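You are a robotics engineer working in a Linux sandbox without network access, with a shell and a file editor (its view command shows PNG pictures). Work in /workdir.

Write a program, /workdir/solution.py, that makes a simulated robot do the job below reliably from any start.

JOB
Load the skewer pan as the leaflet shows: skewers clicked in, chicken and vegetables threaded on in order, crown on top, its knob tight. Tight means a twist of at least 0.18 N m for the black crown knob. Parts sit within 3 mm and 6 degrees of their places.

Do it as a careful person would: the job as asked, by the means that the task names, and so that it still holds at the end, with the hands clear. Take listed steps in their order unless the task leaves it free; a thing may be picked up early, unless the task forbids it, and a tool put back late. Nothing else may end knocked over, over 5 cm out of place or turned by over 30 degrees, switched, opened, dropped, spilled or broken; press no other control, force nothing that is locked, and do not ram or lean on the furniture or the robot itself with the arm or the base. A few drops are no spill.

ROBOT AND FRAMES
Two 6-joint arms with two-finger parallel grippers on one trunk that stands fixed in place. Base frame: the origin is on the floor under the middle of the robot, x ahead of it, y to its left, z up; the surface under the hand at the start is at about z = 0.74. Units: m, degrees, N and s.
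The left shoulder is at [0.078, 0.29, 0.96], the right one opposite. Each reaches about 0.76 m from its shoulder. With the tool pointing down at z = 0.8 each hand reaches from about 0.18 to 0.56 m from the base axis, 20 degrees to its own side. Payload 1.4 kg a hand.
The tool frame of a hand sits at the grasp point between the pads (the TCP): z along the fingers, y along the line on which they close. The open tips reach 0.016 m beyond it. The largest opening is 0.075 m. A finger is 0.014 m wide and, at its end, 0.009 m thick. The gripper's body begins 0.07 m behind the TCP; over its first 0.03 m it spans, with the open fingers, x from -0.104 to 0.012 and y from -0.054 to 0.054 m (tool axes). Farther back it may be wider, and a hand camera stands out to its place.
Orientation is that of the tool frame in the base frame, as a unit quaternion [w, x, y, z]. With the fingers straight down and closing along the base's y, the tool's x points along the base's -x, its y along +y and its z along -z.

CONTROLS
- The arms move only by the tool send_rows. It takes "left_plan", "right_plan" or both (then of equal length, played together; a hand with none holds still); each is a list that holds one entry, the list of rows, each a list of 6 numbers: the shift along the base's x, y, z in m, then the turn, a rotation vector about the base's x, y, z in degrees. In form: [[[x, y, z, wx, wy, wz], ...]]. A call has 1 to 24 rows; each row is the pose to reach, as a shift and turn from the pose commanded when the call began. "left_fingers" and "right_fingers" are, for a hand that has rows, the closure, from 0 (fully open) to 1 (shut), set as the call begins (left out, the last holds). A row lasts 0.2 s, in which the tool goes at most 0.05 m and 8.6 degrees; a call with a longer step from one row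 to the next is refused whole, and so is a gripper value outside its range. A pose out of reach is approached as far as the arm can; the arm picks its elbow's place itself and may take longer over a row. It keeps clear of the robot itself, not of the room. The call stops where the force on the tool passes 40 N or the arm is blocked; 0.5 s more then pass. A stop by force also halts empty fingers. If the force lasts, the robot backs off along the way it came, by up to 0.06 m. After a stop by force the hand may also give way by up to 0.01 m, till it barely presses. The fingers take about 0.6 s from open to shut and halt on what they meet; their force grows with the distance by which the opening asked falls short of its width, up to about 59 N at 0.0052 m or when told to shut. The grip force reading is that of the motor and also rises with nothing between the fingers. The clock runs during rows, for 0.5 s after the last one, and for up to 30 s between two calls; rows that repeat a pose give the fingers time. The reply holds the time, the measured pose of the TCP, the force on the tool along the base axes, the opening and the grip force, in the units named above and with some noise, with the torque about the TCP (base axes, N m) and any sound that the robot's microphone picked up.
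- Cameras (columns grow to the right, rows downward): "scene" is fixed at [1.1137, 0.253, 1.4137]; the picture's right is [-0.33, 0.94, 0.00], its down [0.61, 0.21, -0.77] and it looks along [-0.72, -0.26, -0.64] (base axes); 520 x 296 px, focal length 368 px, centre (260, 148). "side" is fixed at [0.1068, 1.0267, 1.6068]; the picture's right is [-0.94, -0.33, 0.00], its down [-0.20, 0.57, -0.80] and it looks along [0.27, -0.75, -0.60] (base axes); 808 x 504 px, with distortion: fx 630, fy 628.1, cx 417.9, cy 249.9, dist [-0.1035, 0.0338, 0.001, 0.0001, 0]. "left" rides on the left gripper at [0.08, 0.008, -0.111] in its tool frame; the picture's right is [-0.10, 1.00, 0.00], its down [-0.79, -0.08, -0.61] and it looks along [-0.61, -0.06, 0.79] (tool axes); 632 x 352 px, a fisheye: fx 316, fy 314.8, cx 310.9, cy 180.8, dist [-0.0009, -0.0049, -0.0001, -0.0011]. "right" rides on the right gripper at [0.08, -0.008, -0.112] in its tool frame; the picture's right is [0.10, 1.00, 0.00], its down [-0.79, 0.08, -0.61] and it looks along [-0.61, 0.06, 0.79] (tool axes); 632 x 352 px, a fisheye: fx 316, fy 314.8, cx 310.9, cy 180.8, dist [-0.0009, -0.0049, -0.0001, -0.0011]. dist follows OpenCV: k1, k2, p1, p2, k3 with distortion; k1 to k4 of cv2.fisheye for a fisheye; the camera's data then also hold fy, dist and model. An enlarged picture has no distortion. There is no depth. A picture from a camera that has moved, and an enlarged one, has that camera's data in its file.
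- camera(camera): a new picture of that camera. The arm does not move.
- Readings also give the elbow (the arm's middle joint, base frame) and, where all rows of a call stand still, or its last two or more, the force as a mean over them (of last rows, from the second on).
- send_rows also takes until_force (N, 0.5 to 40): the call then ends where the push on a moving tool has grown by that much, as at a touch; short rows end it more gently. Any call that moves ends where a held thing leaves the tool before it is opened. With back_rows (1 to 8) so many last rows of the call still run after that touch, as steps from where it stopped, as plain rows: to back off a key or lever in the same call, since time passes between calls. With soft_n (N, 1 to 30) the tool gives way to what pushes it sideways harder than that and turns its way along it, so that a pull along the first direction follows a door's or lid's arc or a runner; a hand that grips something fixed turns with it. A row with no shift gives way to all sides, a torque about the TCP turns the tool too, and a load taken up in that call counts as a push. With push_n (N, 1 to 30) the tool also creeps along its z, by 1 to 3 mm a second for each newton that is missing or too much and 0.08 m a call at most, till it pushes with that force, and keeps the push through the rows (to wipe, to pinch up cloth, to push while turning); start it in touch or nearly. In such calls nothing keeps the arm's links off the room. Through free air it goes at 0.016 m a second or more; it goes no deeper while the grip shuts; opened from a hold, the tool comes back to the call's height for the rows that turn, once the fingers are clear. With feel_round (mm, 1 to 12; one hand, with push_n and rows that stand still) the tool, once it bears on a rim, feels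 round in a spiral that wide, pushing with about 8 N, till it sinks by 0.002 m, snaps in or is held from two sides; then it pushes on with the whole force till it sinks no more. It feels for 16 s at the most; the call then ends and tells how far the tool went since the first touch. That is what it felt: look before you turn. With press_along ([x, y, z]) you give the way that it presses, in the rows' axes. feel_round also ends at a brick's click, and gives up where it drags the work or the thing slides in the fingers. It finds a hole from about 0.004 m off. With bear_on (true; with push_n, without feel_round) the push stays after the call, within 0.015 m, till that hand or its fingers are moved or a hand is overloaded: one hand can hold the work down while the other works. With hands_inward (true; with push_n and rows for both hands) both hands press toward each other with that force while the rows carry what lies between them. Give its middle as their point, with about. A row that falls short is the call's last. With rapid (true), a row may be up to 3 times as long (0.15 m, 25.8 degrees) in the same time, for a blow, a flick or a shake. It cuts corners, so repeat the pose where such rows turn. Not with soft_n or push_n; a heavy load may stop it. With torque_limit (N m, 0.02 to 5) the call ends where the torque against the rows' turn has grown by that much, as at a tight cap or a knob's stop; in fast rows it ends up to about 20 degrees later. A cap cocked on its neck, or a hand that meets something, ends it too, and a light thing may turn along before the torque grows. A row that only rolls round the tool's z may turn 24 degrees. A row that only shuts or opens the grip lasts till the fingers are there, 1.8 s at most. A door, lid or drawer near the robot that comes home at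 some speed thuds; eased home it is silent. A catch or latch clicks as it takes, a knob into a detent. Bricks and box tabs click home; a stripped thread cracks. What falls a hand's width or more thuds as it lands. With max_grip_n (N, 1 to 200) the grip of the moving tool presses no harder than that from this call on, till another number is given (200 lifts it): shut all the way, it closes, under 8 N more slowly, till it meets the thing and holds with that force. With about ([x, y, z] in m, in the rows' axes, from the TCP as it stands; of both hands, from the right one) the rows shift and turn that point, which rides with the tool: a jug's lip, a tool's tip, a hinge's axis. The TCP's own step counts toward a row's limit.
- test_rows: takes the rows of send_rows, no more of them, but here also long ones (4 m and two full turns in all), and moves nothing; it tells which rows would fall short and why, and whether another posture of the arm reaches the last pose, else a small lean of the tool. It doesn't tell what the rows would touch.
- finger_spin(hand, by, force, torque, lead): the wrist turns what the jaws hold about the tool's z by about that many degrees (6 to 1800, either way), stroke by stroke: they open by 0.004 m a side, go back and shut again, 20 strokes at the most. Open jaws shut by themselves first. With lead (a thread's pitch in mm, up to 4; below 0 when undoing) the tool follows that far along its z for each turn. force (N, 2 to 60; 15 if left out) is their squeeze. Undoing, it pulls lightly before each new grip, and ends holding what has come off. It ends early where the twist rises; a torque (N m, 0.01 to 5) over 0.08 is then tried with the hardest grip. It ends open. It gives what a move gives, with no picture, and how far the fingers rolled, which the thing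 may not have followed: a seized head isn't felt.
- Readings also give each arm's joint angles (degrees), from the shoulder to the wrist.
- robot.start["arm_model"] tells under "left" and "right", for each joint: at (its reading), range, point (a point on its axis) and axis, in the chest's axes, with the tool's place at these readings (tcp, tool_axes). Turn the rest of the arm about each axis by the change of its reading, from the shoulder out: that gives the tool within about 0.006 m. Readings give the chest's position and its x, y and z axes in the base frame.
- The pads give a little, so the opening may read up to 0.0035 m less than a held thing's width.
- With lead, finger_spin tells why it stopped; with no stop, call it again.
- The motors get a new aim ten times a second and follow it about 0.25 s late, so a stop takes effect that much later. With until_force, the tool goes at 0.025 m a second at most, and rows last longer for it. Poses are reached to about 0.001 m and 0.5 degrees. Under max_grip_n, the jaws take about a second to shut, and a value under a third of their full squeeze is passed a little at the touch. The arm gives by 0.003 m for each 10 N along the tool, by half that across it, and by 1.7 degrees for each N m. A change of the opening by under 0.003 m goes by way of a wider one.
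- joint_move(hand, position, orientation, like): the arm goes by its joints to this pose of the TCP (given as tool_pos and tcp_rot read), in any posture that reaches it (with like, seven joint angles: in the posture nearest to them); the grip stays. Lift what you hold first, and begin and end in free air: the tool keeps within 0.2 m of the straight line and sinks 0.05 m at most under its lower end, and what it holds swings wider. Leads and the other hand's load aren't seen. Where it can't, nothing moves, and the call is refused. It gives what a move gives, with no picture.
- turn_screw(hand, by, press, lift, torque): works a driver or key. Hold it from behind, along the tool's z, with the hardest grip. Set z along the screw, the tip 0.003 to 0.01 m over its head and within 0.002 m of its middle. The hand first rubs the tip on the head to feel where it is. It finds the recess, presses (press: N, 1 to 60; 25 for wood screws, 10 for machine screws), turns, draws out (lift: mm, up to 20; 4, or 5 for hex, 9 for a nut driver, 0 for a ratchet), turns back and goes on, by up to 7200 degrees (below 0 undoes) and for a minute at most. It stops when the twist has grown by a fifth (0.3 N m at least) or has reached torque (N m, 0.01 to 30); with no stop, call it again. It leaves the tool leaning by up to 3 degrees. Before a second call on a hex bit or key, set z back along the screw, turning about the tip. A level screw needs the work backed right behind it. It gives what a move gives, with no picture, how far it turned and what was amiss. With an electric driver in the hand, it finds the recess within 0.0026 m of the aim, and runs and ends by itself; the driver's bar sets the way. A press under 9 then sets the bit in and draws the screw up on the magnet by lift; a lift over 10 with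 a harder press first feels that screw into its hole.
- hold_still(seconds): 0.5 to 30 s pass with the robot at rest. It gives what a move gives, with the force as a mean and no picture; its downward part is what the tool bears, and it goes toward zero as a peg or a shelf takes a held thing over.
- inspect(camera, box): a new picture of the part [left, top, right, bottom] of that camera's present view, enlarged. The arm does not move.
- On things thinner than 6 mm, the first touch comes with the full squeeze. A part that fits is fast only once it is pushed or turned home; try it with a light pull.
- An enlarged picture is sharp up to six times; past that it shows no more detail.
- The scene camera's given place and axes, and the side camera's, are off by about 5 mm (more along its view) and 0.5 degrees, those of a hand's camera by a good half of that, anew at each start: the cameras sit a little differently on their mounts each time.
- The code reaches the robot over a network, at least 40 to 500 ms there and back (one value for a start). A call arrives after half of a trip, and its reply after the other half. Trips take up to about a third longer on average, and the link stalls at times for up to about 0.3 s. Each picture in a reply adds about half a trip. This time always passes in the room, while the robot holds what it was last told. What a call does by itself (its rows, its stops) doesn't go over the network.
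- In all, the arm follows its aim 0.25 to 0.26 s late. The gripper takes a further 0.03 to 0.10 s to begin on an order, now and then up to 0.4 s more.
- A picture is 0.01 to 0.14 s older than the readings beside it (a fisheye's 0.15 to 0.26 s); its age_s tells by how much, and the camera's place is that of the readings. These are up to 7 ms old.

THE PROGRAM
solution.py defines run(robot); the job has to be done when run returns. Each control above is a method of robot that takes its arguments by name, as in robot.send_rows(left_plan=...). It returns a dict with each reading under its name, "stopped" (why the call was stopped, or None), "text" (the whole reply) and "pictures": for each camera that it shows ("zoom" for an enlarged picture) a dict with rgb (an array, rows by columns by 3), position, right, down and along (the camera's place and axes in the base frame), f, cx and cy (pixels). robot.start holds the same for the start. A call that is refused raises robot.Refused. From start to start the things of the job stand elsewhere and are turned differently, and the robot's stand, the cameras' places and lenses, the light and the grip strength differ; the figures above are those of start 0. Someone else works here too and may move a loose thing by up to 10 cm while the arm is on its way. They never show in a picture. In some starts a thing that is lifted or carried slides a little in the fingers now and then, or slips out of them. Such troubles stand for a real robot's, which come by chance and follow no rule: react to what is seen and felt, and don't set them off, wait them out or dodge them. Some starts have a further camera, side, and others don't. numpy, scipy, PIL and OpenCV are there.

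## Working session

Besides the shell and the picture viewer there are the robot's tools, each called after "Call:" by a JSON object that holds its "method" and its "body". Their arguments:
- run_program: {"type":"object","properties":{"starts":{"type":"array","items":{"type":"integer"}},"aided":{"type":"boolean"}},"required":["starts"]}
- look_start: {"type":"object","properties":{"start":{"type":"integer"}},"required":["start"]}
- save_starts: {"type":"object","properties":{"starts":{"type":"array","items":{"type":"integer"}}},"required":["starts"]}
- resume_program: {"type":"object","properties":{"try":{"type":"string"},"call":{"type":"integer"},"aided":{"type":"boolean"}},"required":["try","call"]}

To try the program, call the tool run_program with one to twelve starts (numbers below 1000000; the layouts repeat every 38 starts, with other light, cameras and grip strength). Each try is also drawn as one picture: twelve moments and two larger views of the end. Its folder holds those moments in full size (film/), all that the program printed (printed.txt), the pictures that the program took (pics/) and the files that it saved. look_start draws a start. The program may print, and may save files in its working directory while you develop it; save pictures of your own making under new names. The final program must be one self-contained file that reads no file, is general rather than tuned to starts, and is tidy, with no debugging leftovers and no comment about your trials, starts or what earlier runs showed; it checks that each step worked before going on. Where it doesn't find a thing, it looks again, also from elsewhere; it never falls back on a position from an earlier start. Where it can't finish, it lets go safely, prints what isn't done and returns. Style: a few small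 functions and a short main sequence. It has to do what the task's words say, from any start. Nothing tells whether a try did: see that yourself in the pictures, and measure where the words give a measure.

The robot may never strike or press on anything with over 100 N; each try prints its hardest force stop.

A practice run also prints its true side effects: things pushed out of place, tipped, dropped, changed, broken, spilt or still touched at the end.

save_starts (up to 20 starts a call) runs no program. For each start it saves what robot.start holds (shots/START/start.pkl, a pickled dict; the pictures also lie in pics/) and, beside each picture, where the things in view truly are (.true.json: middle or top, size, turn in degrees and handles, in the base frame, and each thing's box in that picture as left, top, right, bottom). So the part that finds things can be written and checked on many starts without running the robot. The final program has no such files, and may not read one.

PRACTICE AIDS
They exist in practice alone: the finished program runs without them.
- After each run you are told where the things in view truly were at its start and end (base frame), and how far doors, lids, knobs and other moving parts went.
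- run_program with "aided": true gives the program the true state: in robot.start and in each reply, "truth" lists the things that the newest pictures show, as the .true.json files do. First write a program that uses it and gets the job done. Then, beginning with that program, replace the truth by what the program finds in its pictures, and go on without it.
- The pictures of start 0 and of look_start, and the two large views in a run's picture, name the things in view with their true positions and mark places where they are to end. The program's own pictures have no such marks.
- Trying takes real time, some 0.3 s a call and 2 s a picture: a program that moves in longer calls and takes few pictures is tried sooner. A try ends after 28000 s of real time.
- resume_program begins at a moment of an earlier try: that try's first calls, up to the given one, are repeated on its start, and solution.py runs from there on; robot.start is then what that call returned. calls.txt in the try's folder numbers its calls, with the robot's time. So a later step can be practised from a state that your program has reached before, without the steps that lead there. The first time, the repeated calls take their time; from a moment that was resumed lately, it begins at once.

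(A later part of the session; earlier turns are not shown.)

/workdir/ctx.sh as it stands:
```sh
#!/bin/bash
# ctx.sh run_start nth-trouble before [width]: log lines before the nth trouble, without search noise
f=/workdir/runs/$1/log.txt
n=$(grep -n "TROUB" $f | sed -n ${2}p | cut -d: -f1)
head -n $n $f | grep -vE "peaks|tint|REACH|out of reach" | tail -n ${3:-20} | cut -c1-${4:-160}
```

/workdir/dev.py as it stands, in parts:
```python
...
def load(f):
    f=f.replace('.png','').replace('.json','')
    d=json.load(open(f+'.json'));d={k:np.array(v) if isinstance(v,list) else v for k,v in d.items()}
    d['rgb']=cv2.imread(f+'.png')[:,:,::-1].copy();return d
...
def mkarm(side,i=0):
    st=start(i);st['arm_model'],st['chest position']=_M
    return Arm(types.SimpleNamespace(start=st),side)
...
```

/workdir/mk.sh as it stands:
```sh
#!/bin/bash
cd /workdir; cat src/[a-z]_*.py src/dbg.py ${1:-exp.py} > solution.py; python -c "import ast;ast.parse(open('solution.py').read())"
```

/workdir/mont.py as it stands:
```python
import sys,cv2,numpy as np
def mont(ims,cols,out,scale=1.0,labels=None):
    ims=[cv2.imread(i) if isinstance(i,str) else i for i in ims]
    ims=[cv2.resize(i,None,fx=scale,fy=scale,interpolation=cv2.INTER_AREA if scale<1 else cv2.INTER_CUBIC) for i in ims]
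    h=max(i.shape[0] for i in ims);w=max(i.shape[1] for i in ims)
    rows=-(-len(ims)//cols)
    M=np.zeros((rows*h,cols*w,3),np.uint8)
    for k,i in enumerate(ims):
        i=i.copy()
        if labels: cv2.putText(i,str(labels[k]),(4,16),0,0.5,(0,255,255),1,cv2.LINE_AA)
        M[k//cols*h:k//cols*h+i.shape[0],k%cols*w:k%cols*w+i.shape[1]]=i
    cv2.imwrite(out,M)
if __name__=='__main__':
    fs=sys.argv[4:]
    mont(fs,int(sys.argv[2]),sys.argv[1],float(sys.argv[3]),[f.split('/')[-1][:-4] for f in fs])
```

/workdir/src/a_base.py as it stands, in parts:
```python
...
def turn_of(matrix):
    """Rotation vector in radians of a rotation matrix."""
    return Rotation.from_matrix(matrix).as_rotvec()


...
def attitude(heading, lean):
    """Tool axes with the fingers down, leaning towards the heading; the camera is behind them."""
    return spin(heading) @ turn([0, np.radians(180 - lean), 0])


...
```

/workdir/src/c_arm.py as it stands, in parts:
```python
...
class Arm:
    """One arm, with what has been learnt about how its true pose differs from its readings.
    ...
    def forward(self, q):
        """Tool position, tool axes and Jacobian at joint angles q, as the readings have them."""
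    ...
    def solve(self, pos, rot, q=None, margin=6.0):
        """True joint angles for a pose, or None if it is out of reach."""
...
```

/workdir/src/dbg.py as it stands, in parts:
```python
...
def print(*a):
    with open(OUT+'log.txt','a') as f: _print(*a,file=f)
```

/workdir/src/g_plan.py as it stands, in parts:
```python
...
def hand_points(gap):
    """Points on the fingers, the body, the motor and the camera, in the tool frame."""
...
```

```bash
cd /workdir && grep -h "meet the robot" runs/029_start*/log.txt | grep -v SOUND | sed -E 's/REACH \[[^]]*\]//; s/F \[.*(short by [^)]*).*/\1/' | cut -c1-120 | awk '!s[$0]++' | awk 'NR%2' | head -30; for s in 4 9 11 13 10 12; do echo $s $(grep -c "meet the robot" runs/029_start$s/log.txt); done; python - <<'E'
import pickle
M=pickle.load(open('runs/012_start30/cal.pkl','rb'))[4:6]
print(M[0]['right'])
E
python mont.py pics/m.png 3 0.6 runs/029_start12/t13[35]_*.jpg runs/029_start12/t141_*.jpg runs/029_start13/t15[28]_*.jpg runs/029_start4/t155_*.jpg
```

```text
   t 422.1 p [232.4 234.7 800.6] short by 0.026 m and 2.0 degrees
   t 287.0 p [230.1 119.1 797.3] short by 0.019 m and 2.0 degrees
   t 288.6 p [229.4 119.4 797.3] short by 0.014 m and 2.0 degrees
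   t 290.0 p [229.4 119.4 797.3] short by 0.015 m and 3.0 degrees
   t 449.5 p [236.3 118.3 802.1] short by 0.004 m and 0.0 degrees
  grasp t 450.3 err [ 5.9 -1.9 37.3] [-0.0  0.0 -0.2] short by 0.018 m and 0.0 degrees
  grasp t 451.6 err [ 6.4 -2.2 37.5] [-0.0  0.0 -0.2] short by 0.017 m and 3.0 degrees
  grasp t 454.5 err [ 6.0 -2.5 37.0] [-0.0  0.2 -0.2] short by 0.016 m and 3.0 degrees
   t 616.4 p [232.9 117.4 801.1] short by 0.018 m and 0.0 degrees
   t 617.8 p [232.8 117.4 801.1] short by 0.016 m and 3.0 degrees
   t 619.6 p [232.7 117.1 800.3] short by 0.02 m and 4.0 degrees
   t 773.7 p [229.5 119.5 798.7] short by 0.019 m and 2.0 degrees
   t 775.7 p [229.3 119.3 798.7] short by 0.014 m and 1.0 degrees
   t 777.2 p [228.2 118.8 797.6] short by 0.013 m and 1.0 degrees
   t 929.2 p [230.8 117.4 797.2] short by 0.015 m and 0.0 degrees
   t 930.6 p [230.5 116.9 796.9] short by 0.013 m and 2.0 degrees
   t 931.9 p [230.5 116.9 796.9] short by 0.013 m and 1.0 degrees
   t 272.6 p [191.7 -30.2 806.5] short by 0.007 m and 0.0 degrees
  grasp t 273.4 err [12.7  4.3 44.4] [ 0.4 -0.6 -0.4] short by 0.033 m and 2.0 degrees
  grasp t 274.5 err [11.5  1.7 30.2] [ 1.5 -1.3 -0.5] short by 0.011 m and 0.0 degrees
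   t 623.1 p [271.2 -27.6 790.9] short by 0.012 m and 1.0 degrees
   t 624.4 p [270.7 -27.7 789.2] short by 0.011 m and 0.0 degrees
4 16
9 0
11 3
13 49
10 0
12 0
{'at': [30.62, 14.41, 0.0, 85.48, 79.32, 89.67, 29.59], 'range': [[-148.0, 173.0], [-88.0, 118.0], [0.0, 0.0], [2.0, 175.0], [-88.0, 88.0], [2.0, 178.0], [-118.0, 118.0]], 'point': [[0.06, -0.3, -0.0409], [0.0772, -0.2898, 0.0], [0.0772, -0.2898, 0.0], [0.1337, -0.2563, 0.2557], [0.3503, -0.1281, 0.2727], [0.3852, -0.1075, 0.1993], [0.3515, -0.1272, 0.1634]], 'axis': [[0.0, 0.0, 1.0], [-0.5094, 0.8605, 0.0], [0.0, 0.0, 0.0], [-0.5094, 0.8605, 0.0], [-0.5094, 0.8605, 0.0], [-0.8605, -0.5093, -0.0137], [0.0088, 0.012, -0.9999]], 'slides': [False, False, False, False, False, False, False], 'tcp': [0.3087, -0.1264, 0.032], 'tool_axes': [[-0.9998, -0.0181, -0.009], [-0.0182, 0.9998, 0.0118], [0.0088, 0.012, -0.9999]]}
```

View /workdir/pics/m.png

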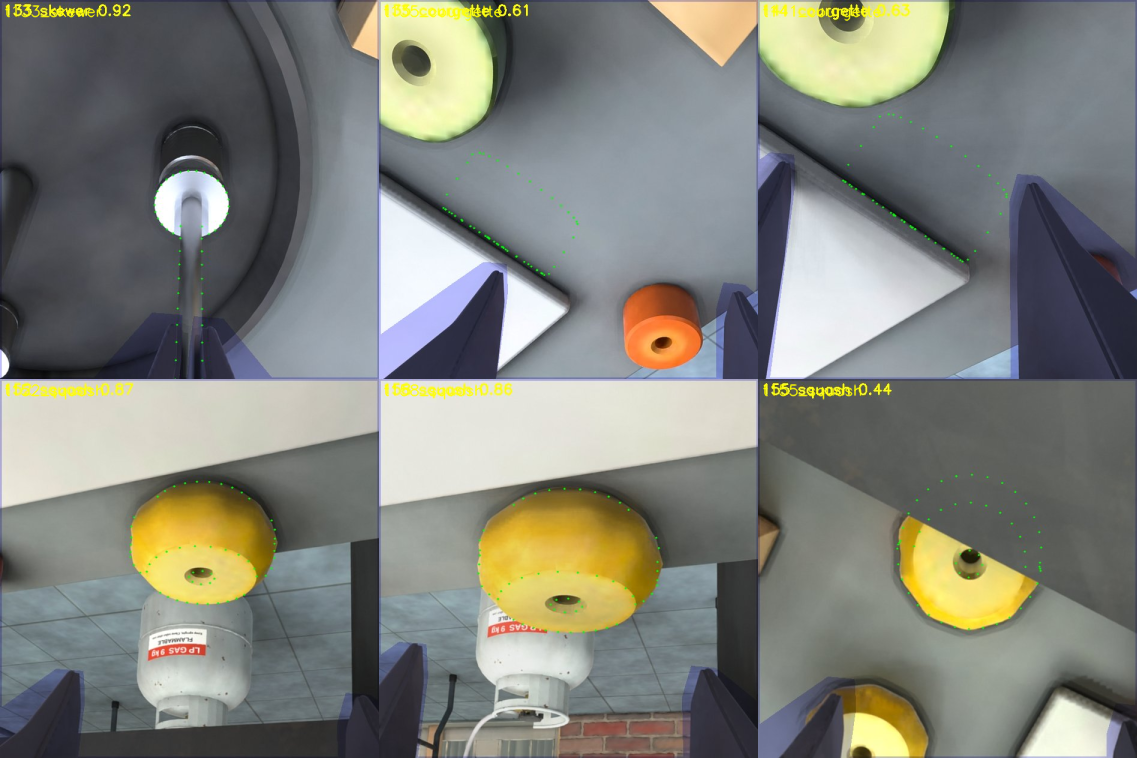

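```bash
cd /workdir && grep -B6 "t 623.1" runs/029_start4/log.txt | grep plan; cat > exp.py <<'E'

def run(robot):
    arm=Arm(robot,'right');p0,r0,_=arm.forward(arm.q);out=[]
    def rows(poses): return [[[*(p-p0),*np.degrees(turn_of(r@r0.T))] for p,r in poses]]
    first=True
    for y in (-0.15,0.0,0.15):
      for z in (0.765,0.81):
        for heading in (0,45,90,135,160,-45):
            for lean in (-20,-10,0,20,40):
                rot=attitude(heading,lean)
                xs=[x for x in np.arange(0.34,0.125,-0.01) if arm.solve(np.array([x,y,z]),rot,arm.middle) is not None]
                if not xs: continue
                poses=[(np.array([xs[0],y,0.85]),rot)]+[(np.array([x,y,z]),rot) for x in xs]
                try: r=robot.test_rows(right_plan=rows(poses))
                except robot.Refused as e: print('refused',e);continue
                if first: print({k:v for k,v in r.items() if k!='truth'});first=False
                out.append((y,z,heading,lean,xs,r['text']))
    pickle.dump(out,open('map.pkl','wb'))
E
./mk.sh
```

```text
plan squash [(15, 156)]
```

Call:
{"method": "run_program", "body": {"starts": [0], "aided": true}}

```text
start 0: the program ran to its end; ended at 77 s after 166 calls; force stops 0; side effects: none; picture: runs/030_start0/film.png
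truly, at the start (base frame, m): skewer pan middle [0.551, -0.165, 0.821], turned -97.0 degrees; squash round middle [0.5, 0.166, 0.761], turned -84.0 degrees; chicken chunk middle [0.444, 0.419, 0.751], turned -33.0 degrees; courgette round middle [0.292, 0.334, 0.757], turned 111.0 degrees; carrot round middle [0.559, 0.088, 0.751], turned -105.0 degrees; courgette round middle [0.441, 0.076, 0.761], turned 95.0 degrees; chicken chunk middle [0.634, 0.079, 0.751], turned 67.0 degrees; courgette round middle [0.299, 0.163, 0.758], turned 1.0 degrees; squash round middle [0.385, 0.182, 0.761], turned -118.0 degrees; carrot round middle [0.511, 0.236, 0.761], turned -61.0 degrees; chicken chunk middle [0.479, 0.359, 0.761], turned -90.0 degrees; carrot round middle [0.28, 0.022, 0.751], turned 40.0 degrees; squash round middle [0.355, 0.007, 0.751], turned -80.0 degrees; three-armed crown middle [0.347, -0.294, 0.749], turned -76.0 degrees; steel skewer middle [0.325, -0.064, 0.823], turned -72.0 degrees; steel skewer middle [0.339, -0.107, 0.823], turned -72.0 degrees
truly, at the end (base frame, m): skewer pan middle [0.551, -0.165, 0.821], turned -97.0 degrees; squash round middle [0.5, 0.166, 0.761], turned -84.0 degrees; chicken chunk middle [0.444, 0.419, 0.751], turned -33.0 degrees; courgette round middle [0.292, 0.334, 0.757], turned 111.0 degrees; carrot round middle [0.559, 0.088, 0.751], turned -105.0 degrees; courgette round middle [0.441, 0.076, 0.761], turned 95.0 degrees; chicken chunk middle [0.634, 0.079, 0.751], turned 67.0 degrees; courgette round middle [0.299, 0.163, 0.758], turned 1.0 degrees; squash round middle [0.385, 0.182, 0.761], turned -118.0 degrees; carrot round middle [0.511, 0.236, 0.761], turned -61.0 degrees; chicken chunk middle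 [0.479, 0.359, 0.761], turned -90.0 degrees; carrot round middle [0.28, 0.022, 0.751], turned 40.0 degrees; squash round middle [0.355, 0.007, 0.751], turned -80.0 degrees; three-armed crown middle [0.347, -0.294, 0.749], turned -76.0 degrees; steel skewer middle [0.325, -0.064, 0.823], turned -72.0 degrees; steel skewer middle [0.339, -0.107, 0.823], turned -72.0 degrees
```

```bash
cd /workdir && cut -c1-700 runs/030_start0/log.txt | head -5; python - <<'E'
import pickle,re
out=pickle.load(open('runs/030_start0/map.pkl','rb'))
for k in (1,7,20): print(out[k][:4],out[k][5][:600])
E
```

```text
{'stopped': None, 'text': "right hand would fall short: row 20, 21, 22, 23 (row 20: the arm would meet the robot's body; short by 0.005 m and 0.0 degrees; no clear posture reaches the last pose from here)", 'right hand would fall short': "row 20, 21, 22, 23 (row 20: the arm would meet the robot's body; short by 0.005 m and 0.0 degrees; no clear posture reaches the last pose from here)", 'pictures': {}}
(-0.15, 0.765, 0, -10) right hand would fall short: row 20, 21, 22, 23 (row 20: the arm would meet the robot's body; short by 0.011 m and 0.0 degrees; no clear posture reaches the last pose from here)
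(-0.15, 0.765, 45, 0) right hand would fall short: row 15, 16, 17, 18, 19, 20, 21, 22, 23 (row 15: the arm would meet the robot's body; short by 0.006 m and 0.0 degrees; no clear posture reaches the last pose from here)
(-0.15, 0.765, 160, -20) right hand would fall short: row 4, 5, 6, 7, 8, 9, 10, 11, 12, 13, 14, 15, 16, 17, 18, 19, 20 (row 4: the arm would meet the robot's body; short by 0.009 m and 0.0 degrees; no clear posture reaches the last pose from here)
```

```bash
cd /workdir && cat > bm.py <<'E'
from dev import *
import re
out=pickle.load(open('runs/030_start0/map.pkl','rb'))
arm=mkarm('right')
rows=[]
for y,z,h,l,xs,t in out:
    m=re.search(r"row (\d+): ([^;]*); short by ([\d.]+)",t)
    if m:
        k=int(m.group(1));x=xs[max(k-2,0)]
        rows.append((y,z,h,l,x,k,m.group(2),float(m.group(3)),xs[-1]))
    else: rows.append((y,z,h,l,None,0,'ok',0,xs[-1]))
if __name__=='__main__':
  for y in (-.15,0,.15):
    for z in (.765,.81):
        print('y',y,'z',z)
        for h in (-45,0,45,90,135,160):
            print('  h%4d'%h,' '.join('%4d:%s'%(r[3],('%3d%s%2d'%(r[4]*1000,'b' if 'body' in r[6] else r[6][:7],r[7]*1000) if r[4] else 'ok<%3d'%(r[8]*1000))) for r in rows if r[:3]==(y,z,h)))
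E
python bm.py
```

```text
y -0.15 z 0.765
  h -45  -20:199b 6  -10:199b11    0:209b 6   20:269b 8   40:279b12
  h   0  -20:159b 5  -10:159b11    0:169b 9   20:300b 5   40:320b 4
  h  45  -20:199b 6  -10:199b11    0:209b 6   20:259b 5   40:269b 8
  h  90  -20:219b11  -10:219b11    0:219b11   20:219b11   40:219b10
  h 135  -20:279b11  -10:279b 6    0:269b10   20:259b 4   40:189b27
  h 160  -20:290b 9  -10:279b64    0:249b60   20:169b40
y -0.15 z 0.81
  h -45  -20:199b 7  -10:199b11    0:209b 6   20:219b 9   40:279b11
  h   0  -20:169b 8  -10:169b 6    0:169b 5   20:179b11   40:320b 4
  h  45  -20:199b 7  -10:199b11    0:209b 6   20:219b 9   40:269b 8
  h  90  -20:219b11  -10:219b11    0:219b 9   20:219b11   40:219b11
  h 135  -20:279b11  -10:279b 7    0:269b 5   20:229b 7   40:189b27
  h 160  -20:290b 5  -10:279b19    0:249b15   20:169b40
y 0 z 0.765
  h -45  -20:199b 6  -10:199b11    0:209b 6   20:340the arm17   40:340the arm49
  h   0  -20:159b 5  -10:159b10    0:169b10   20:340the arm 7   40:340the arm 8
  h  45  -20:310the arm44  -10:340the arm25    0:340the arm25   20:259b 5   40:269b 8
  h  90  -20:340the arm74  -10:340the arm65    0:340the arm52   20:219b11   40:219b10
  h 135  -20:340the arm96  -10:340the arm78    0:340the arm56   20:259b 4   40:229b 9
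  h 160  -20:340the arm95  -10:340the arm74    0:340the arm51   20:300the arm 5   40:199b82
y 0 z 0.81
  h -45  -20:199b 7  -10:199b11    0:209b 6   20:340the arm17   40:340the arm49
  h   0  -20:189the arm 6  -10:269the arm 5    0:310the arm11   20:340the arm 7   40:340the arm 8
  h  45  -20:279the arm61  -10:340the arm25    0:340the arm25   20:219b 9   40:269b 8
  h  90  -20:340the arm74  -10:340the arm65    0:340the arm52   20:219b11   40:219b11
  h 135  -20:340the arm96  -10:340the arm78    0:340the arm56   20:229b 7   40:219b 8
  h 160  -20:340the arm95  -10:340the arm74    0:340the arm51   20:300the arm 5   40:199b37
y 0.15 z 0.765
  h -45  -20:340the arm66  -10:340the arm89    0:340the arm107   20:300the arm160
  h   0  -20:209the arm175  -10:249the arm162    0:279the arm158   20:340the arm158   40:340the arm151
  h  45  -10:129the arm221    0:239the arm187   20:340the arm156   40:340the arm121
  h  90    0:239the arm202   20:340the arm157   40:340the arm95
  h 135  -10:249the arm226    0:300the arm204   20:340the arm162   40:340the arm87
  h 160  -20:340the arm225  -10:340the arm215    0:340the arm203   20:310the arm170   40:269the arm131
y 0.15 z 0.81
  h -45  -20:340the arm66  -10:340the arm89    0:330the arm114
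  h   0  -20:199the arm179  -10:239the arm165    0:269the arm160   20:340the arm158   40:340the arm151
  h  45    0:219the arm188   20:340the arm156   40:340the arm121
  h  90    0:219the arm201   20:340the arm157   40:340the arm95
  h 135  -10:219the arm229    0:279the arm208   20:330the arm164   40:340the arm87
  h 160  -20:340the arm225  -10:340the arm215    0:330the arm204   20:300the arm172   40:259the arm133
```

```bash
cd /workdir && cat > bm2.py <<'E'
from bm import *
D=[(np.array([r[4]+r[7],r[0],r[1]]),r[2],r[3],.075) for r in rows if 'body' in r[6] and r[7]<.0125 and r[5]>2]
D+=[(np.array([.2324,.2347,.7935]),131,40,.062),(np.array([.23,.119,.797]),158,40,.072),(np.array([.271,-.0276,.79]),156,15,.072),(np.array([.1887,-.032,.767]),19,-10,.072)]
def dist(P,x0,z0,z1): 
    return np.hypot(np.maximum(P[:,0]-x0,0),np.maximum(np.maximum(z0-P[:,2],P[:,2]-z1),0))
for p,h,l,g in D:
    if h==-45 or p[1]==0 and l<20: continue
    loc=hand_points(g);P=loc@attitude(h,l).T+p
    d=dist(P,.14,.80,.86);k=np.argmin(d)
    print(p*1000,h,l,'%.0f'%(d[k]*1000),loc[k]*1000,P[k,[0,2]]*1000)
E
python bm2.py | sed 's/\.00//g'
```

```text
[ 165 -150  765] 0 -20 29 [  7 -37.50 -22] [165.95 788.07]
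[ 171 -150  765] 0 -10 22 [  74  -22 -106] [116.53 882.24]
[ 179 -150  765] 0 0 11 [  74  -22 -106] [105 871]
[ 305 -150  765] 0 20 20 [ 104  -22 -138] [160.07 859.11]
[ 324 -150  765] 0 40 16 [ 104  -22 -138] [155.63 803.86]
[ 206 -150  765] 45 -20 29 [  7  56.37 -31.50] [169.10 796.99]
[ 211 -150  765] 45 -10 26 [  94   22 -106] [143 885.71]
[ 216 -150  765] 45 0 11 [  94   22 -106] [133.98 871]
[ 265 -150  765] 45 20 7 [ 104   22 -138] [146.96 859.11]
[ 278 -150  765] 45 40 3 [ 104   22 -138] [143.39 803.86]
[ 231 -150  765] 90 -20 27 [-55.42  63.50 -60] [167.50 802.43]
[ 231 -150  765] 90 -10 27 [-100   63.50  -60] [167.50 806.72]
[ 231 -150  765] 90 0 27 [-100   63.50  -60] [167.50 825]
[ 231 -150  765] 90 20 27 [-100   63.50  -60] [167.50 855.58]
[ 230 -150  765] 90 40 26 [-73.25  63.50 -60] [166.50 858.05]
[ 291 -150  765] 135 -20 28 [-100   63.50  -60] [165.14 787.18]
[ 286 -150  765] 135 -10 24 [-100   63.50  -60] [164.10 806.72]
[ 280 -150  765] 135 0 24 [-100   63.50  -60] [164.39 825]
[ 264 -150  765] 135 20 27 [-100   63.50  -60] [167.16 855.58]
[ 299 -150  765] 160 -20 25 [-104   42  -87] [164.84 811.18]
[ 178 -150  810] 0 -20 26 [  7 -37.50  16] [165.95 797.36]
[ 176 -150  810] 0 -10 27 [  7 -37.50  16] [166.33 795.46]
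[ 175 -150  810] 0 0 28 [  7 -37.50 -41] [168 851]
[ 191 -150  810] 0 20 14 [ 104  -22 -106] [ 57.02 874.04]
[ 324 -150  810] 0 40 16 [ 104  -22 -138] [155.63 848.86]
[ 207 -150  810] 45 -20 27 [ 7 44.50 16] [167.01 797.36]
[ 211 -150  810] 45 -10 29 [  7  61.12 -50.50] [169.10 860.95]
[ 216 -150  810] 45 0 28 [  7  61.12 -50.50] [167.83 860.50]
[ 229 -150  810] 45 20 14 [ 104   -4.40 -106] [137.37 874.04]
[ 278 -150  810] 45 40 3 [ 104   22 -138] [143.39 848.86]
[ 231 -150  810] 90 -20 27 [-100   63.50  -60] [167.50 832.18]
[ 231 -150  810] 90 -10 27 [-100   63.50  -60] [167.50 851.72]
[ 229 -150  810] 90 0 27 [-100   63.50  -60] [165.50 870]
[ 231 -150  810] 90 20 28 [  7  63.50 -60] [167.50 863.99]
[ 231 -150  810] 90 40 27 [ -1.92  63.50 -60] [167.50 857.19]
[ 291 -150  810] 135 -20 25 [-100   63.50  -60] [165.14 832.18]
[ 287 -150  810] 135 -10 25 [-100   63.50  -60] [165.10 851.72]
[ 275 -150  810] 135 0 22 [-100   63.50  -60] [159.39 870]
[ 237 -150  810] 135 20 22 [-72.50  58.75 -41] [157.20 873.32]
[ 295 -150  810] 160 -20 21 [-104   42  -87] [160.84 856.18]
[265   0 765] 45 20 7 [ 104   22 -138] [146.96 859.11]
[278   0 765] 45 40 3 [ 104   22 -138] [143.39 803.86]
[231   0 765] 90 20 27 [-100   63.50  -60] [167.50 855.58]
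[230   0 765] 90 40 26 [-73.25  63.50 -60] [166.50 858.05]
[264   0 765] 135 20 27 [-100   63.50  -60] [167.16 855.58]
[239   0 765] 135 40 27 [-96.25  61.12 -50.50] [166.60 865.55]
[229   0 810] 45 20 14 [ 104   -4.40 -106] [137.37 874.04]
[278   0 810] 45 40 3 [ 104   22 -138] [143.39 848.86]
[231   0 810] 90 20 28 [  7  63.50 -60] [167.50 863.99]
[231   0 810] 90 40 27 [ -1.92  63.50 -60] [167.50 857.19]
[237   0 810] 135 20 22 [-72.50  58.75 -41] [157.20 873.32]
[228   0 810] 135 40 33 [-57.25  56.37 -31.50] [171.44 870.93]
[232.40 234.70 793.50] 131 40 36 [-72.50  52.25 -41] [173.82 871.51]
[230 119 797] 158 40 44 [-72.50  57.25 -41] [181.49 875.01]
[271 -27.60 790] 156 15 34 [-96.25  59.62 -50.50] [173.76 863.69]
[188.70 -32 767] 19 -10 24 [  74   -4.40 -106] [138.63 884.24]
```

```bash
cd /workdir && grep -n "pop" runs/029_start*/log.txt | cut -c1-120; grep -B16 -A3 "pop" runs/029_start4/log.txt | grep -v "^  \[" | cut -c1-150; echo; ./ctx.sh 029_start6 1 32 130 | grep -v "face\|\] pan"; echo; ./ctx.sh 029_start7 1 14 130; echo; ./ctx.sh 029_start7 2 22 130
```

```text
runs/029_start4/log.txt:194:   SOUND 136 ['heard: pop']
  grasp t 171.5 err [-0.9 -0.4  2.2] [-0.0 -0.3 -0.4] F [-2.0, 1.6, 4.2] gap 0.0296 []
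  lifted t 174.7 p [ 216.4 -165.7  892.2] F [-0.6, 1.1, -4.9] gap 0.0048 []
plan deliver [(0, -61)]
  hold t 181.3 off [-2.7 -0.4  8.3] tilt [0.4 0.4] in hand [ 0.6 -0.5 84.2] F [-0.1, -0.4, 3.0] gap 0.0048
  hold t 182.7 off [-0.2  1.1  5.3] tilt [0.3 0.2] in hand [ 0.7 -0.4 84.1] F [-3.0, 0.0, 2.6] gap 0.0048
  hold t 184.9 off [ -0.4  -0.6 -14.1] tilt [ 0.5 -0.0] in hand [ 0.7 -0.6 84.2] F [0.6, 1.3, 3.1] gap 0.0048
   SOUND 133 ['heard: snap']
   SOUND 136 ['heard: pop']
STEP skewer 3 190.3
plan skewer [(10, 48)]

  [188] chicken 0.28 [ 484.7 -138.6  882.5] [ 10.6  -2.6 -29.9]
  [190] chicken 0.25 [ 482.5 -146.4  879.7] [ -5.3   0.7 -30.3]
  [192] chicken 0.24 [ 485.5 -135.2  883.8] [ 18.1  -3.7 -29.6]
  [194] chicken 0.40 [ 483.2 -144.0  887.2] [-15.7   2.5 -30.2]
  [196] chicken 0.18 [ 486.9 -132.1  885.6] [ 26.9  -5.1 -29.1]
  [198] chicken 0.64 [ 484.3 -144.5  890.2] [-31.0   3.9 -30.0]
  hold t 388.3 off [ 2.8  1.5 -4.7] tilt [12.0 28.3] in hand [ 6.2 -1.7 16.2] F [-2.4, -0.5, 7.7] gap 0.0377
  [201] chicken 0.76 [ 480.1 -144.2  911.0] [ -2.9   1.0 -30.9]
  hold t 395.3 off [-3.2 -0.4 12.2] tilt [3.0 2.2] in hand [ 6.3 -1.9 16.0] F [7.4, 2.1, 0.1] gap 0.0377
  [204] chicken 0.73 [ 482.0 -145.6  905.0] [ -1.2   0.1 -30.9]
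  hold t 397.5 off [-1.5 -0.8  7.5] tilt [1.2 1.2] in hand [ 6.1 -1.8 15.8] F [9.2, 1.8, 0.9] gap 0.0377
  [207] chicken 0.74 [ 484.1 -143.7  883.2] [ -0.8   0.7 -30.6]
  hold t 400.6 off [  2.7   0.3 -12.4] tilt [1.8 0.2] in hand [ 5.7 -1.7 15.7] F [-1.1, -0.8, 7.8] gap 0.0377
  drop 0.101 t 400.6 p [ 479.9 -150.6  899.5] F [-1.1, -0.8, 7.8] gap 0.0377 []
   SOUND 247 ['heard: thud']
  [210] chicken 0.00 [ 482.8 -144.4  772.5] [0.0 0.0 0.0]
  seated False 0.00 [0.0 0.0 0.0] t 404.8 p [ 478.0 -150.8  895.6] F [1.2, -1.3, 4.4] gap 0.0535 ['heard: thud']
TROUBLE Looking again, as the chicken is not seen in its place

  hold t 522.3 off [-3.0  0.6  4.7] tilt [0.5 0.3] in hand [ 6.8  1.0 15.4] F [9.2, 2.9, 0.2] gap 0.0317
  [246] carrot 0.97 [ 612.4 -201.1  907.1] [  0.0  -0.3 -32.4]
  [247] face 0.88 [ 612.4 -201.1  907.1] [  0.0  -0.3 -32.4]
  [248] pan 0.86 [ 550.8 -194.0  740.0] [ -0.0  -0.0 -97.5]
  hold t 524.0 off [0.1 1.0 9.6] tilt [-0.3  0.1] in hand [ 6.8  0.9 15.4] F [-1.1, -0.2, -4.8] gap 0.0317
  [249] carrot 0.91 [ 611.4 -200.6  872.1] [ -0.2  -0.2 -32.4]
  [250] face 0.88 [ 611.4 -200.7  872.1] [ -0.1  -0.1 -32.4]
  [251] pan 0.82 [ 549.7 -193.4  738.9] [ -0.2   0.1 -97.4]
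  hold t 527.5 off [ -0.2   0.7 -24.2] tilt [-0.2  0.1] in hand [ 6.8  0.9 15.4] F [0.5, 0.7, 3.6] gap 0.0317
  drop 0.052 t 527.5 p [ 607.4 -201.2  889.6] F [0.5, 0.7, 3.6] gap 0.0317 []
  [252] carrot 0.43 [ 612.5 -201.6  796.2] [-0.6  0.5 -0.0]
  [253] face 0.45 [ 613.0 -201.6  797.5] [-0.1 -1.1 -0.0]
  seated False 0.44 [ 0.9 -0.1  3.0] t 532.3 p [ 607.4 -200.8  860.3] F [0.0, 0.3, 0.4] gap 0.0479 []
TROUBLE Looking again, as the carrot is not seen in its place

  [616] knob 0.96 [ 550.2 -196.0  902.2] [ 0.0 -1.2  1.9]
  [617] pan 0.62 [ 551.1 -195.3  741.5] [  0.2  -0.1 -97.9]
  hold t 1346.1 off [-0.4 -0.6 -2.3] tilt [-1.0  0.0] in hand [ 4.4  0.1 23.7] F [16.4, 2.4, 3.9] gap 0.0314
  [618] knob 0.92 [ 554.1 -194.3  920.0] [ 0.4 -1.1  1.3]
  [619] pan 0.59 [ 550.8 -195.2  739.1] [ -0.0   0.1 -98.1]
  hold t 1349.4 off [ 3.2  1.1 17.9] tilt [-1.2 -0.4] in hand [ 4.2 -0.1 23.7] F [-13.9, -2.0, -4.4] gap 0.0314
  [620] knob 0.95 [ 553.0 -194.3  909.1] [-0.0 -0.1  1.0]
  [621] pan 0.61 [ 550.7 -195.3  740.3] [  0.0  -0.0 -97.9]
  hold t 1351.0 off [2.4 0.9 5.9] tilt [-0.1 -0.0] in hand [ 4.0 -0.2 23.8] F [0.1, -1.7, 2.5] gap 0.0314
  [622] knob 0.96 [ 553.9 -194.5  907.0] [ 0.0 -0.2  0.9]
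  [623] pan 0.64 [ 551.1 -195.7  741.2] [  0.1  -0.1 -97.9]
  hold t 1352.7 off [3.1 1.2 2.9] tilt [-0.1 -0.0] in hand [ 4.0 -0.1 23.8] F [10.7, 0.0, 0.6] gap 0.0314
  [624] knob 0.94 [ 556.3 -193.7  921.0] [ 0.3 -1.8  0.9]
  [625] pan 0.64 [ 551.7 -195.5  739.9] [  0.1  -0.1 -97.9]
  hold t 1354.3 off [ 4.8  1.8 18.0] tilt [-1.7 -0.3] in hand [ 3.9 -0.1 23.9] F [5.4, 0.6, -1.6] gap 0.0314
  [626] knob 0.93 [ 543.7 -195.7  903.3] [-0.2  2.4  0.5]
  [627] pan 0.63 [ 550.1 -195.7  738.7] [ -0.2   0.1 -97.9]
  hold t 1356.2 off [-7.0 -0.2  1.7] tilt [2.1 0.1] in hand [ 3.7 -0.0 24.0] F [2.0, -0.4, 3.9] gap 0.0314
  [628] knob 0.98 [ 551.2 -194.3  904.4] [ 0.2 -0.2  0.6]
  [629] pan 0.57 [ 550.5 -195.1  740.9] [  0.0   0.0 -97.9]
  hold t 1358.2 off [0.6 0.9 0.5] tilt [-0.2 -0.2] in hand [ 3.8 -0.1 24.1] F [14.7, 1.4, 4.2] gap 0.0314
TROUBLE Looking again, as the right arm does not reach [ 0.6 -0.2  0.9]
```

```bash
cd /workdir && sed -n 130,138p runs/029_start4/calls.txt | cut -c1-260; grep -n "hold\|STEP\|plan\|grasp" runs/029_start6/log.txt | awk -F: '$1>270 && $1<345' | cut -c1-150; python mont.py pics/m.png 4 0.5 $(ls runs/029_start6/t1{7[3-9],8[0-6]}_*.jpg | grep -v face | grep -v pan) runs/029_start6/t20[57]_*.jpg runs/029_start6/t206*
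```

```text
130 182.8 s inspect
131 184.9 s send_rows
132 185.0 s inspect
133 186.5 s send_rows
134 187.5 s send_rows
135 188.5 s send_rows
136 190.3 s send_rows
137 195.8 s send_rows
138 197.8 s send_rows
272:  grasp t 366.1 err [ 2.3 -3.5 -1.8] [-0.2  0.2 -0.1] F [-0.4, 1.9, 2.5] gap 0.0618 []
275:  grasp t 368.6 err [ 3.5 -1.4  2.4] [ 0.4 -0.5 -0.4] F [9.2, 7.6, -2.4] gap 0.0618 []
278:  grasp t 371.2 err [ 1.4 -0.4  2.5] [-0.0 -0.1 -0.2] F [-7.3, -8.6, 1.0] gap 0.0618 []
280:plan deliver [(13, 66)]
287:  hold t 382.1 off [ 0.7  1.2 14.9] tilt [ 0.1 -0.5] in hand [ 4.0  0.4 23.4] F [13.6, 4.1, 2.4] gap 0.0393
291:  hold t 383.9 off [-0.3  1.0  6.5] tilt [ 0.3 -0.6] in hand [ 4.0  0.4 23.4] F [13.1, 4.8, 2.6] gap 0.0393
309:  hold t 388.3 off [ 2.8  1.5 -4.7] tilt [12.0 28.3] in hand [ 6.2 -1.7 16.2] F [-2.4, -0.5, 7.7] gap 0.0377
313:  hold t 395.3 off [-3.2 -0.4 12.2] tilt [3.0 2.2] in hand [ 6.3 -1.9 16.0] F [7.4, 2.1, 0.1] gap 0.0377
317:  hold t 397.5 off [-1.5 -0.8  7.5] tilt [1.2 1.2] in hand [ 6.1 -1.8 15.8] F [9.2, 1.8, 0.9] gap 0.0377
321:  hold t 400.6 off [  2.7   0.3 -12.4] tilt [1.8 0.2] in hand [ 5.7 -1.7 15.7] F [-1.1, -0.8, 7.8] gap 0.0377
```

View /workdir/pics/m.png

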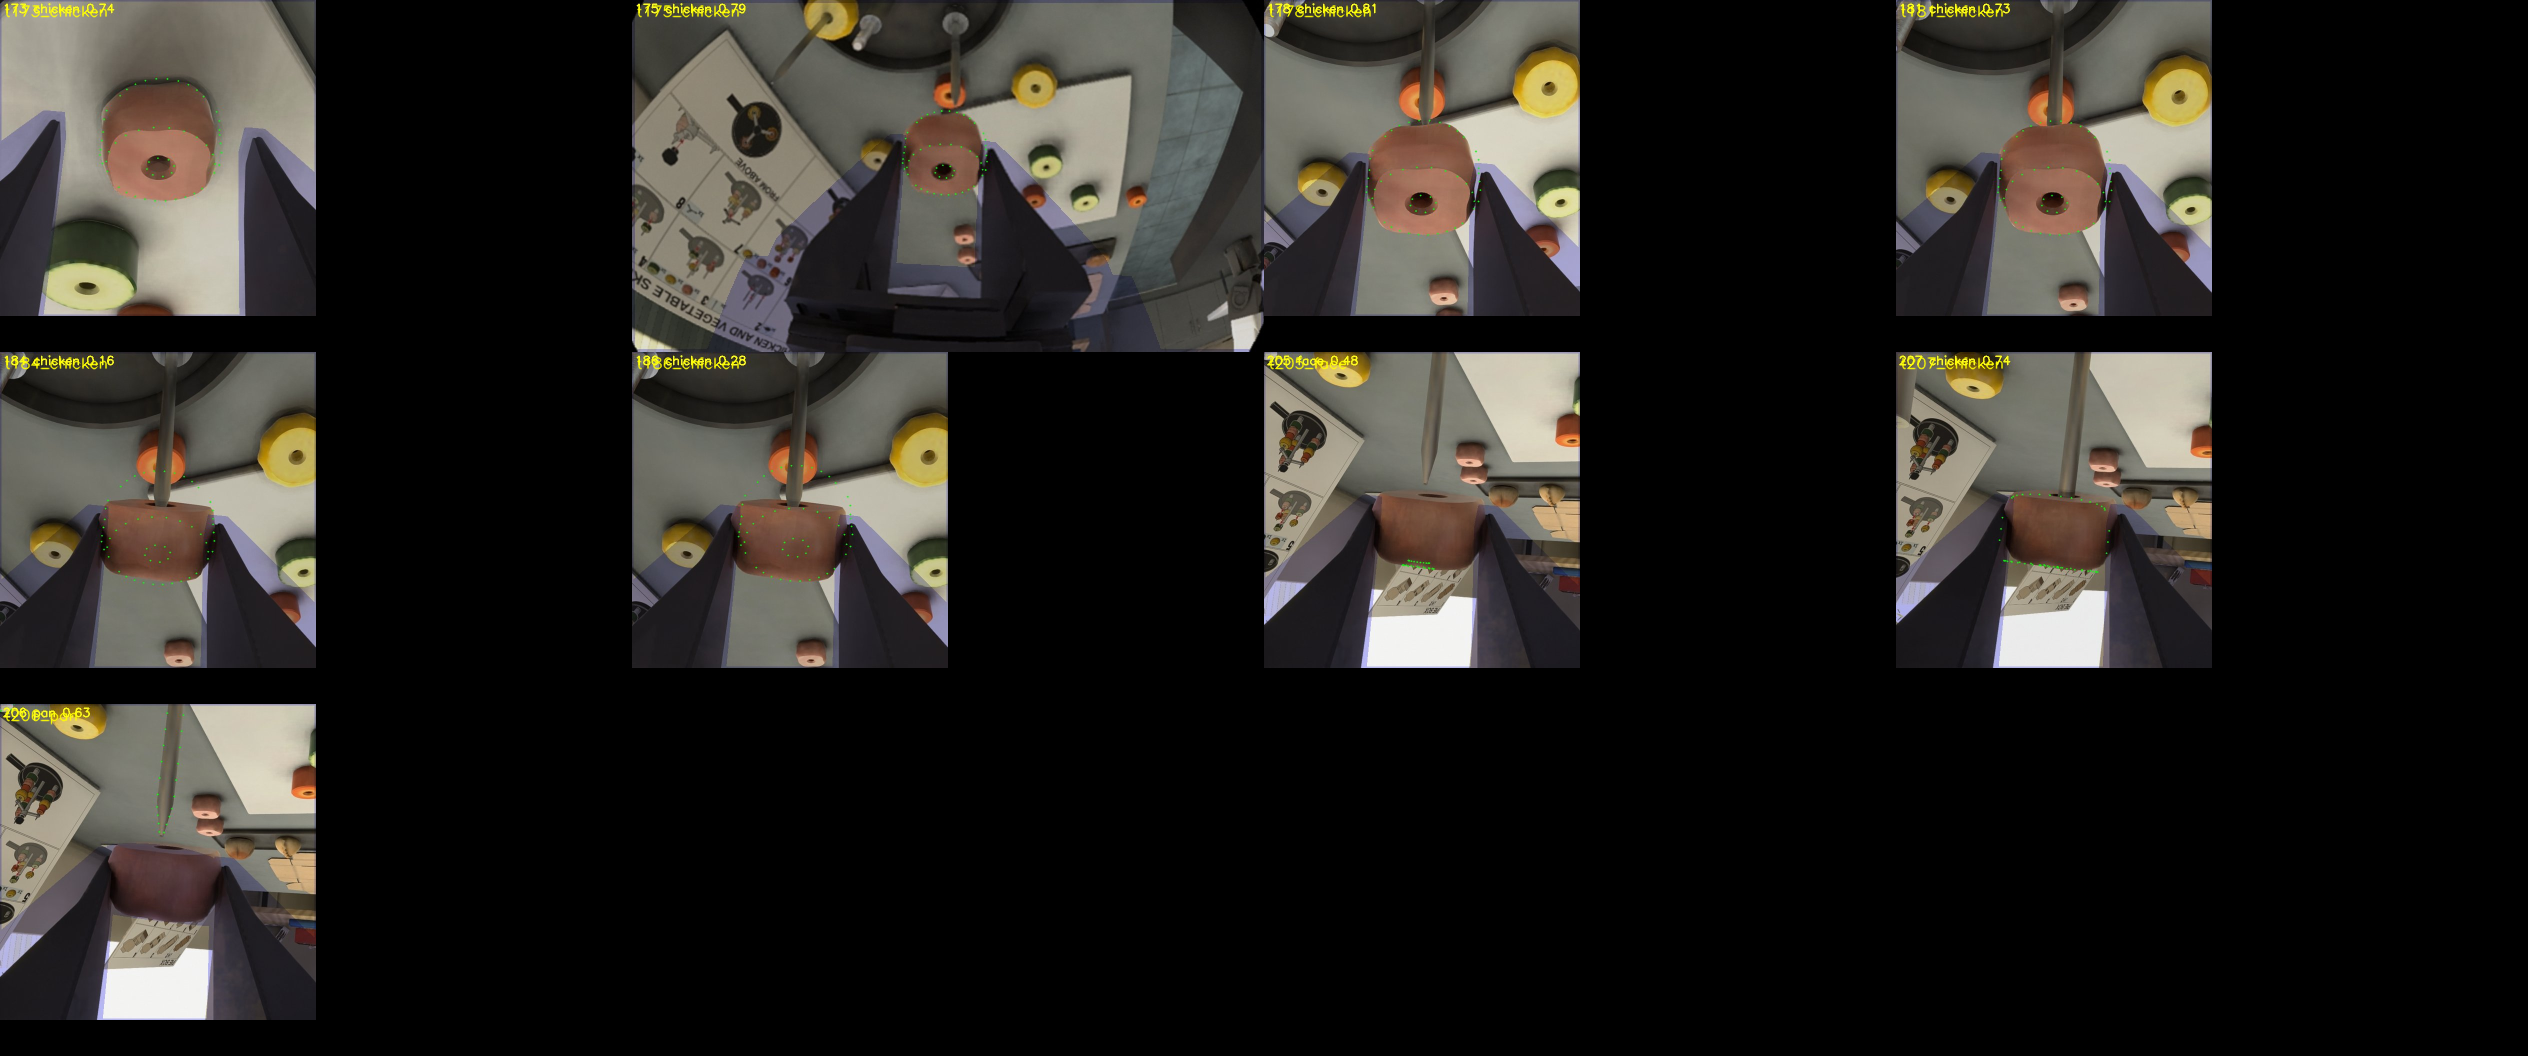

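```bash
cd /workdir && cat > st1.py <<'E'
import re,glob,sys,numpy as np
np.set_printoptions(precision=1,suppress=True,linewidth=200)
def vec(s): return np.array([float(x) for x in re.findall(r'-?\d+\.\d+',s)])
R={}
for f in sorted(glob.glob('runs/%s_start*/log.txt'%sys.argv[1])):
    kind=None;first=False;lean=0;holds=[]
    for l in open(f):
        if l.startswith('STEP'): kind=l.split()[1]
        m=re.match(r'plan (\w+) \[\((-?\d+), (-?\d+)',l)
        if m and m.group(1)==kind: lean=int(m.group(2))
        m=re.match(r'  \[\d+\] face ([\d.]+) \[(.*?)\]',l)
        if m: z=vec(m.group(2))[2]
        if l.startswith('  grasp'): gz=z;err=vec(re.search(r'err \[(.*?)\]',l).group(1)) if kind!='skewer' and 1 else 0
        if l.startswith('plan deliver'): first=True
        if l.startswith('  hold') and first and kind in('chicken','squash','carrot','courgette'):
            first=False;h=vec(re.search(r'in hand \[(.*?)\]',l).group(1));a=np.radians(lean)
            d=h-np.array([13.5*np.sin(a),0,13.5*np.cos(a)+8*1])*0
            # height of the grip centre (8 mm beyond the TCP) over the underside, and its offset from the axis
            g=h-[0,0,8];up=g[2]*np.cos(a)+g[0]*np.sin(a);side=g[0]*np.cos(a)-g[2]*np.sin(a)
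            R.setdefault(kind,[]).append((up,side,h[1],gz,err[2],float(l.split()[-1])*1000))
for k,v in R.items():
    v=np.array(v);print(k,len(v),'mean',v.mean(0),'sd',v.std(0));print('   up',np.sort(v[:,0]));print('   z ',np.sort(v[:,3]-740))
E
sed -i 's/    kind=None;first=False/    z=0;kind=None;first=False/' st1.py; python st1.py 029
```

```text
courgette 21 mean [ 12.8  -0.4   0.1 750.4  -0.8  42.3] sd [2.8 2.9 0.5 6.  2.3 0.7]
   up [ 8.4  9.9 10.  10.3 10.8 10.9 11.4 12.  12.1 12.2 12.5 12.7 12.8 13.  13.4 14.3 14.3 15.4 15.5 15.9 21.7]
   z  [ 1.2  3.   3.3  3.3  4.3  4.5  4.5  4.6  7.9 12.5 12.5 12.8 12.9 13.  13.  13.3 14.9 16.8 19.5 19.6 20.2]
squash 17 mean [ 14.5   0.5  -0.1 750.    0.7  47.5] sd [4.  2.2 0.6 4.8 2.5 1.1]
   up [ 9.1 10.6 11.1 11.8 12.2 12.3 12.3 13.2 13.3 13.4 13.8 14.5 16.2 18.1 20.  20.  25. ]
   z  [ 0.8  3.   3.2  3.3  5.3 10.  10.6 11.4 12.1 12.2 12.6 12.7 13.6 13.8 14.1 15.  16.7]
chicken 23 mean [ 14.5   0.8  -0.2 751.8   0.6  38.5] sd [3.  2.3 0.6 5.1 2.  0.7]
   up [ 8.3  9.4 10.3 12.2 12.3 12.6 12.9 13.  13.1 13.6 14.3 14.7 14.8 15.  15.7 15.9 16.1 16.4 17.  17.3 17.7 20.4 20.5]
   z  [ 2.8  3.9  4.   5.5  7.2  7.5  8.1  9.4  9.9 10.7 12.8 12.9 13.  13.7 13.7 14.8 15.1 15.3 15.6 16.3 17.  18.8 23. ]
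carrot 14 mean [ 13.6  -0.5  -0.1 746.1  -0.1  32.3] sd [2.4 2.1 0.4 5.7 1.9 0.6]
   up [10.  11.  11.1 11.5 11.7 13.5 14.1 14.3 14.4 14.4 14.6 14.7 15.9 19.6]
   z  [-0.7  0.3  1.   1.6  2.2  3.9  3.9  4.3  4.4  6.5 12.2 13.9 14.2 17.7]
```

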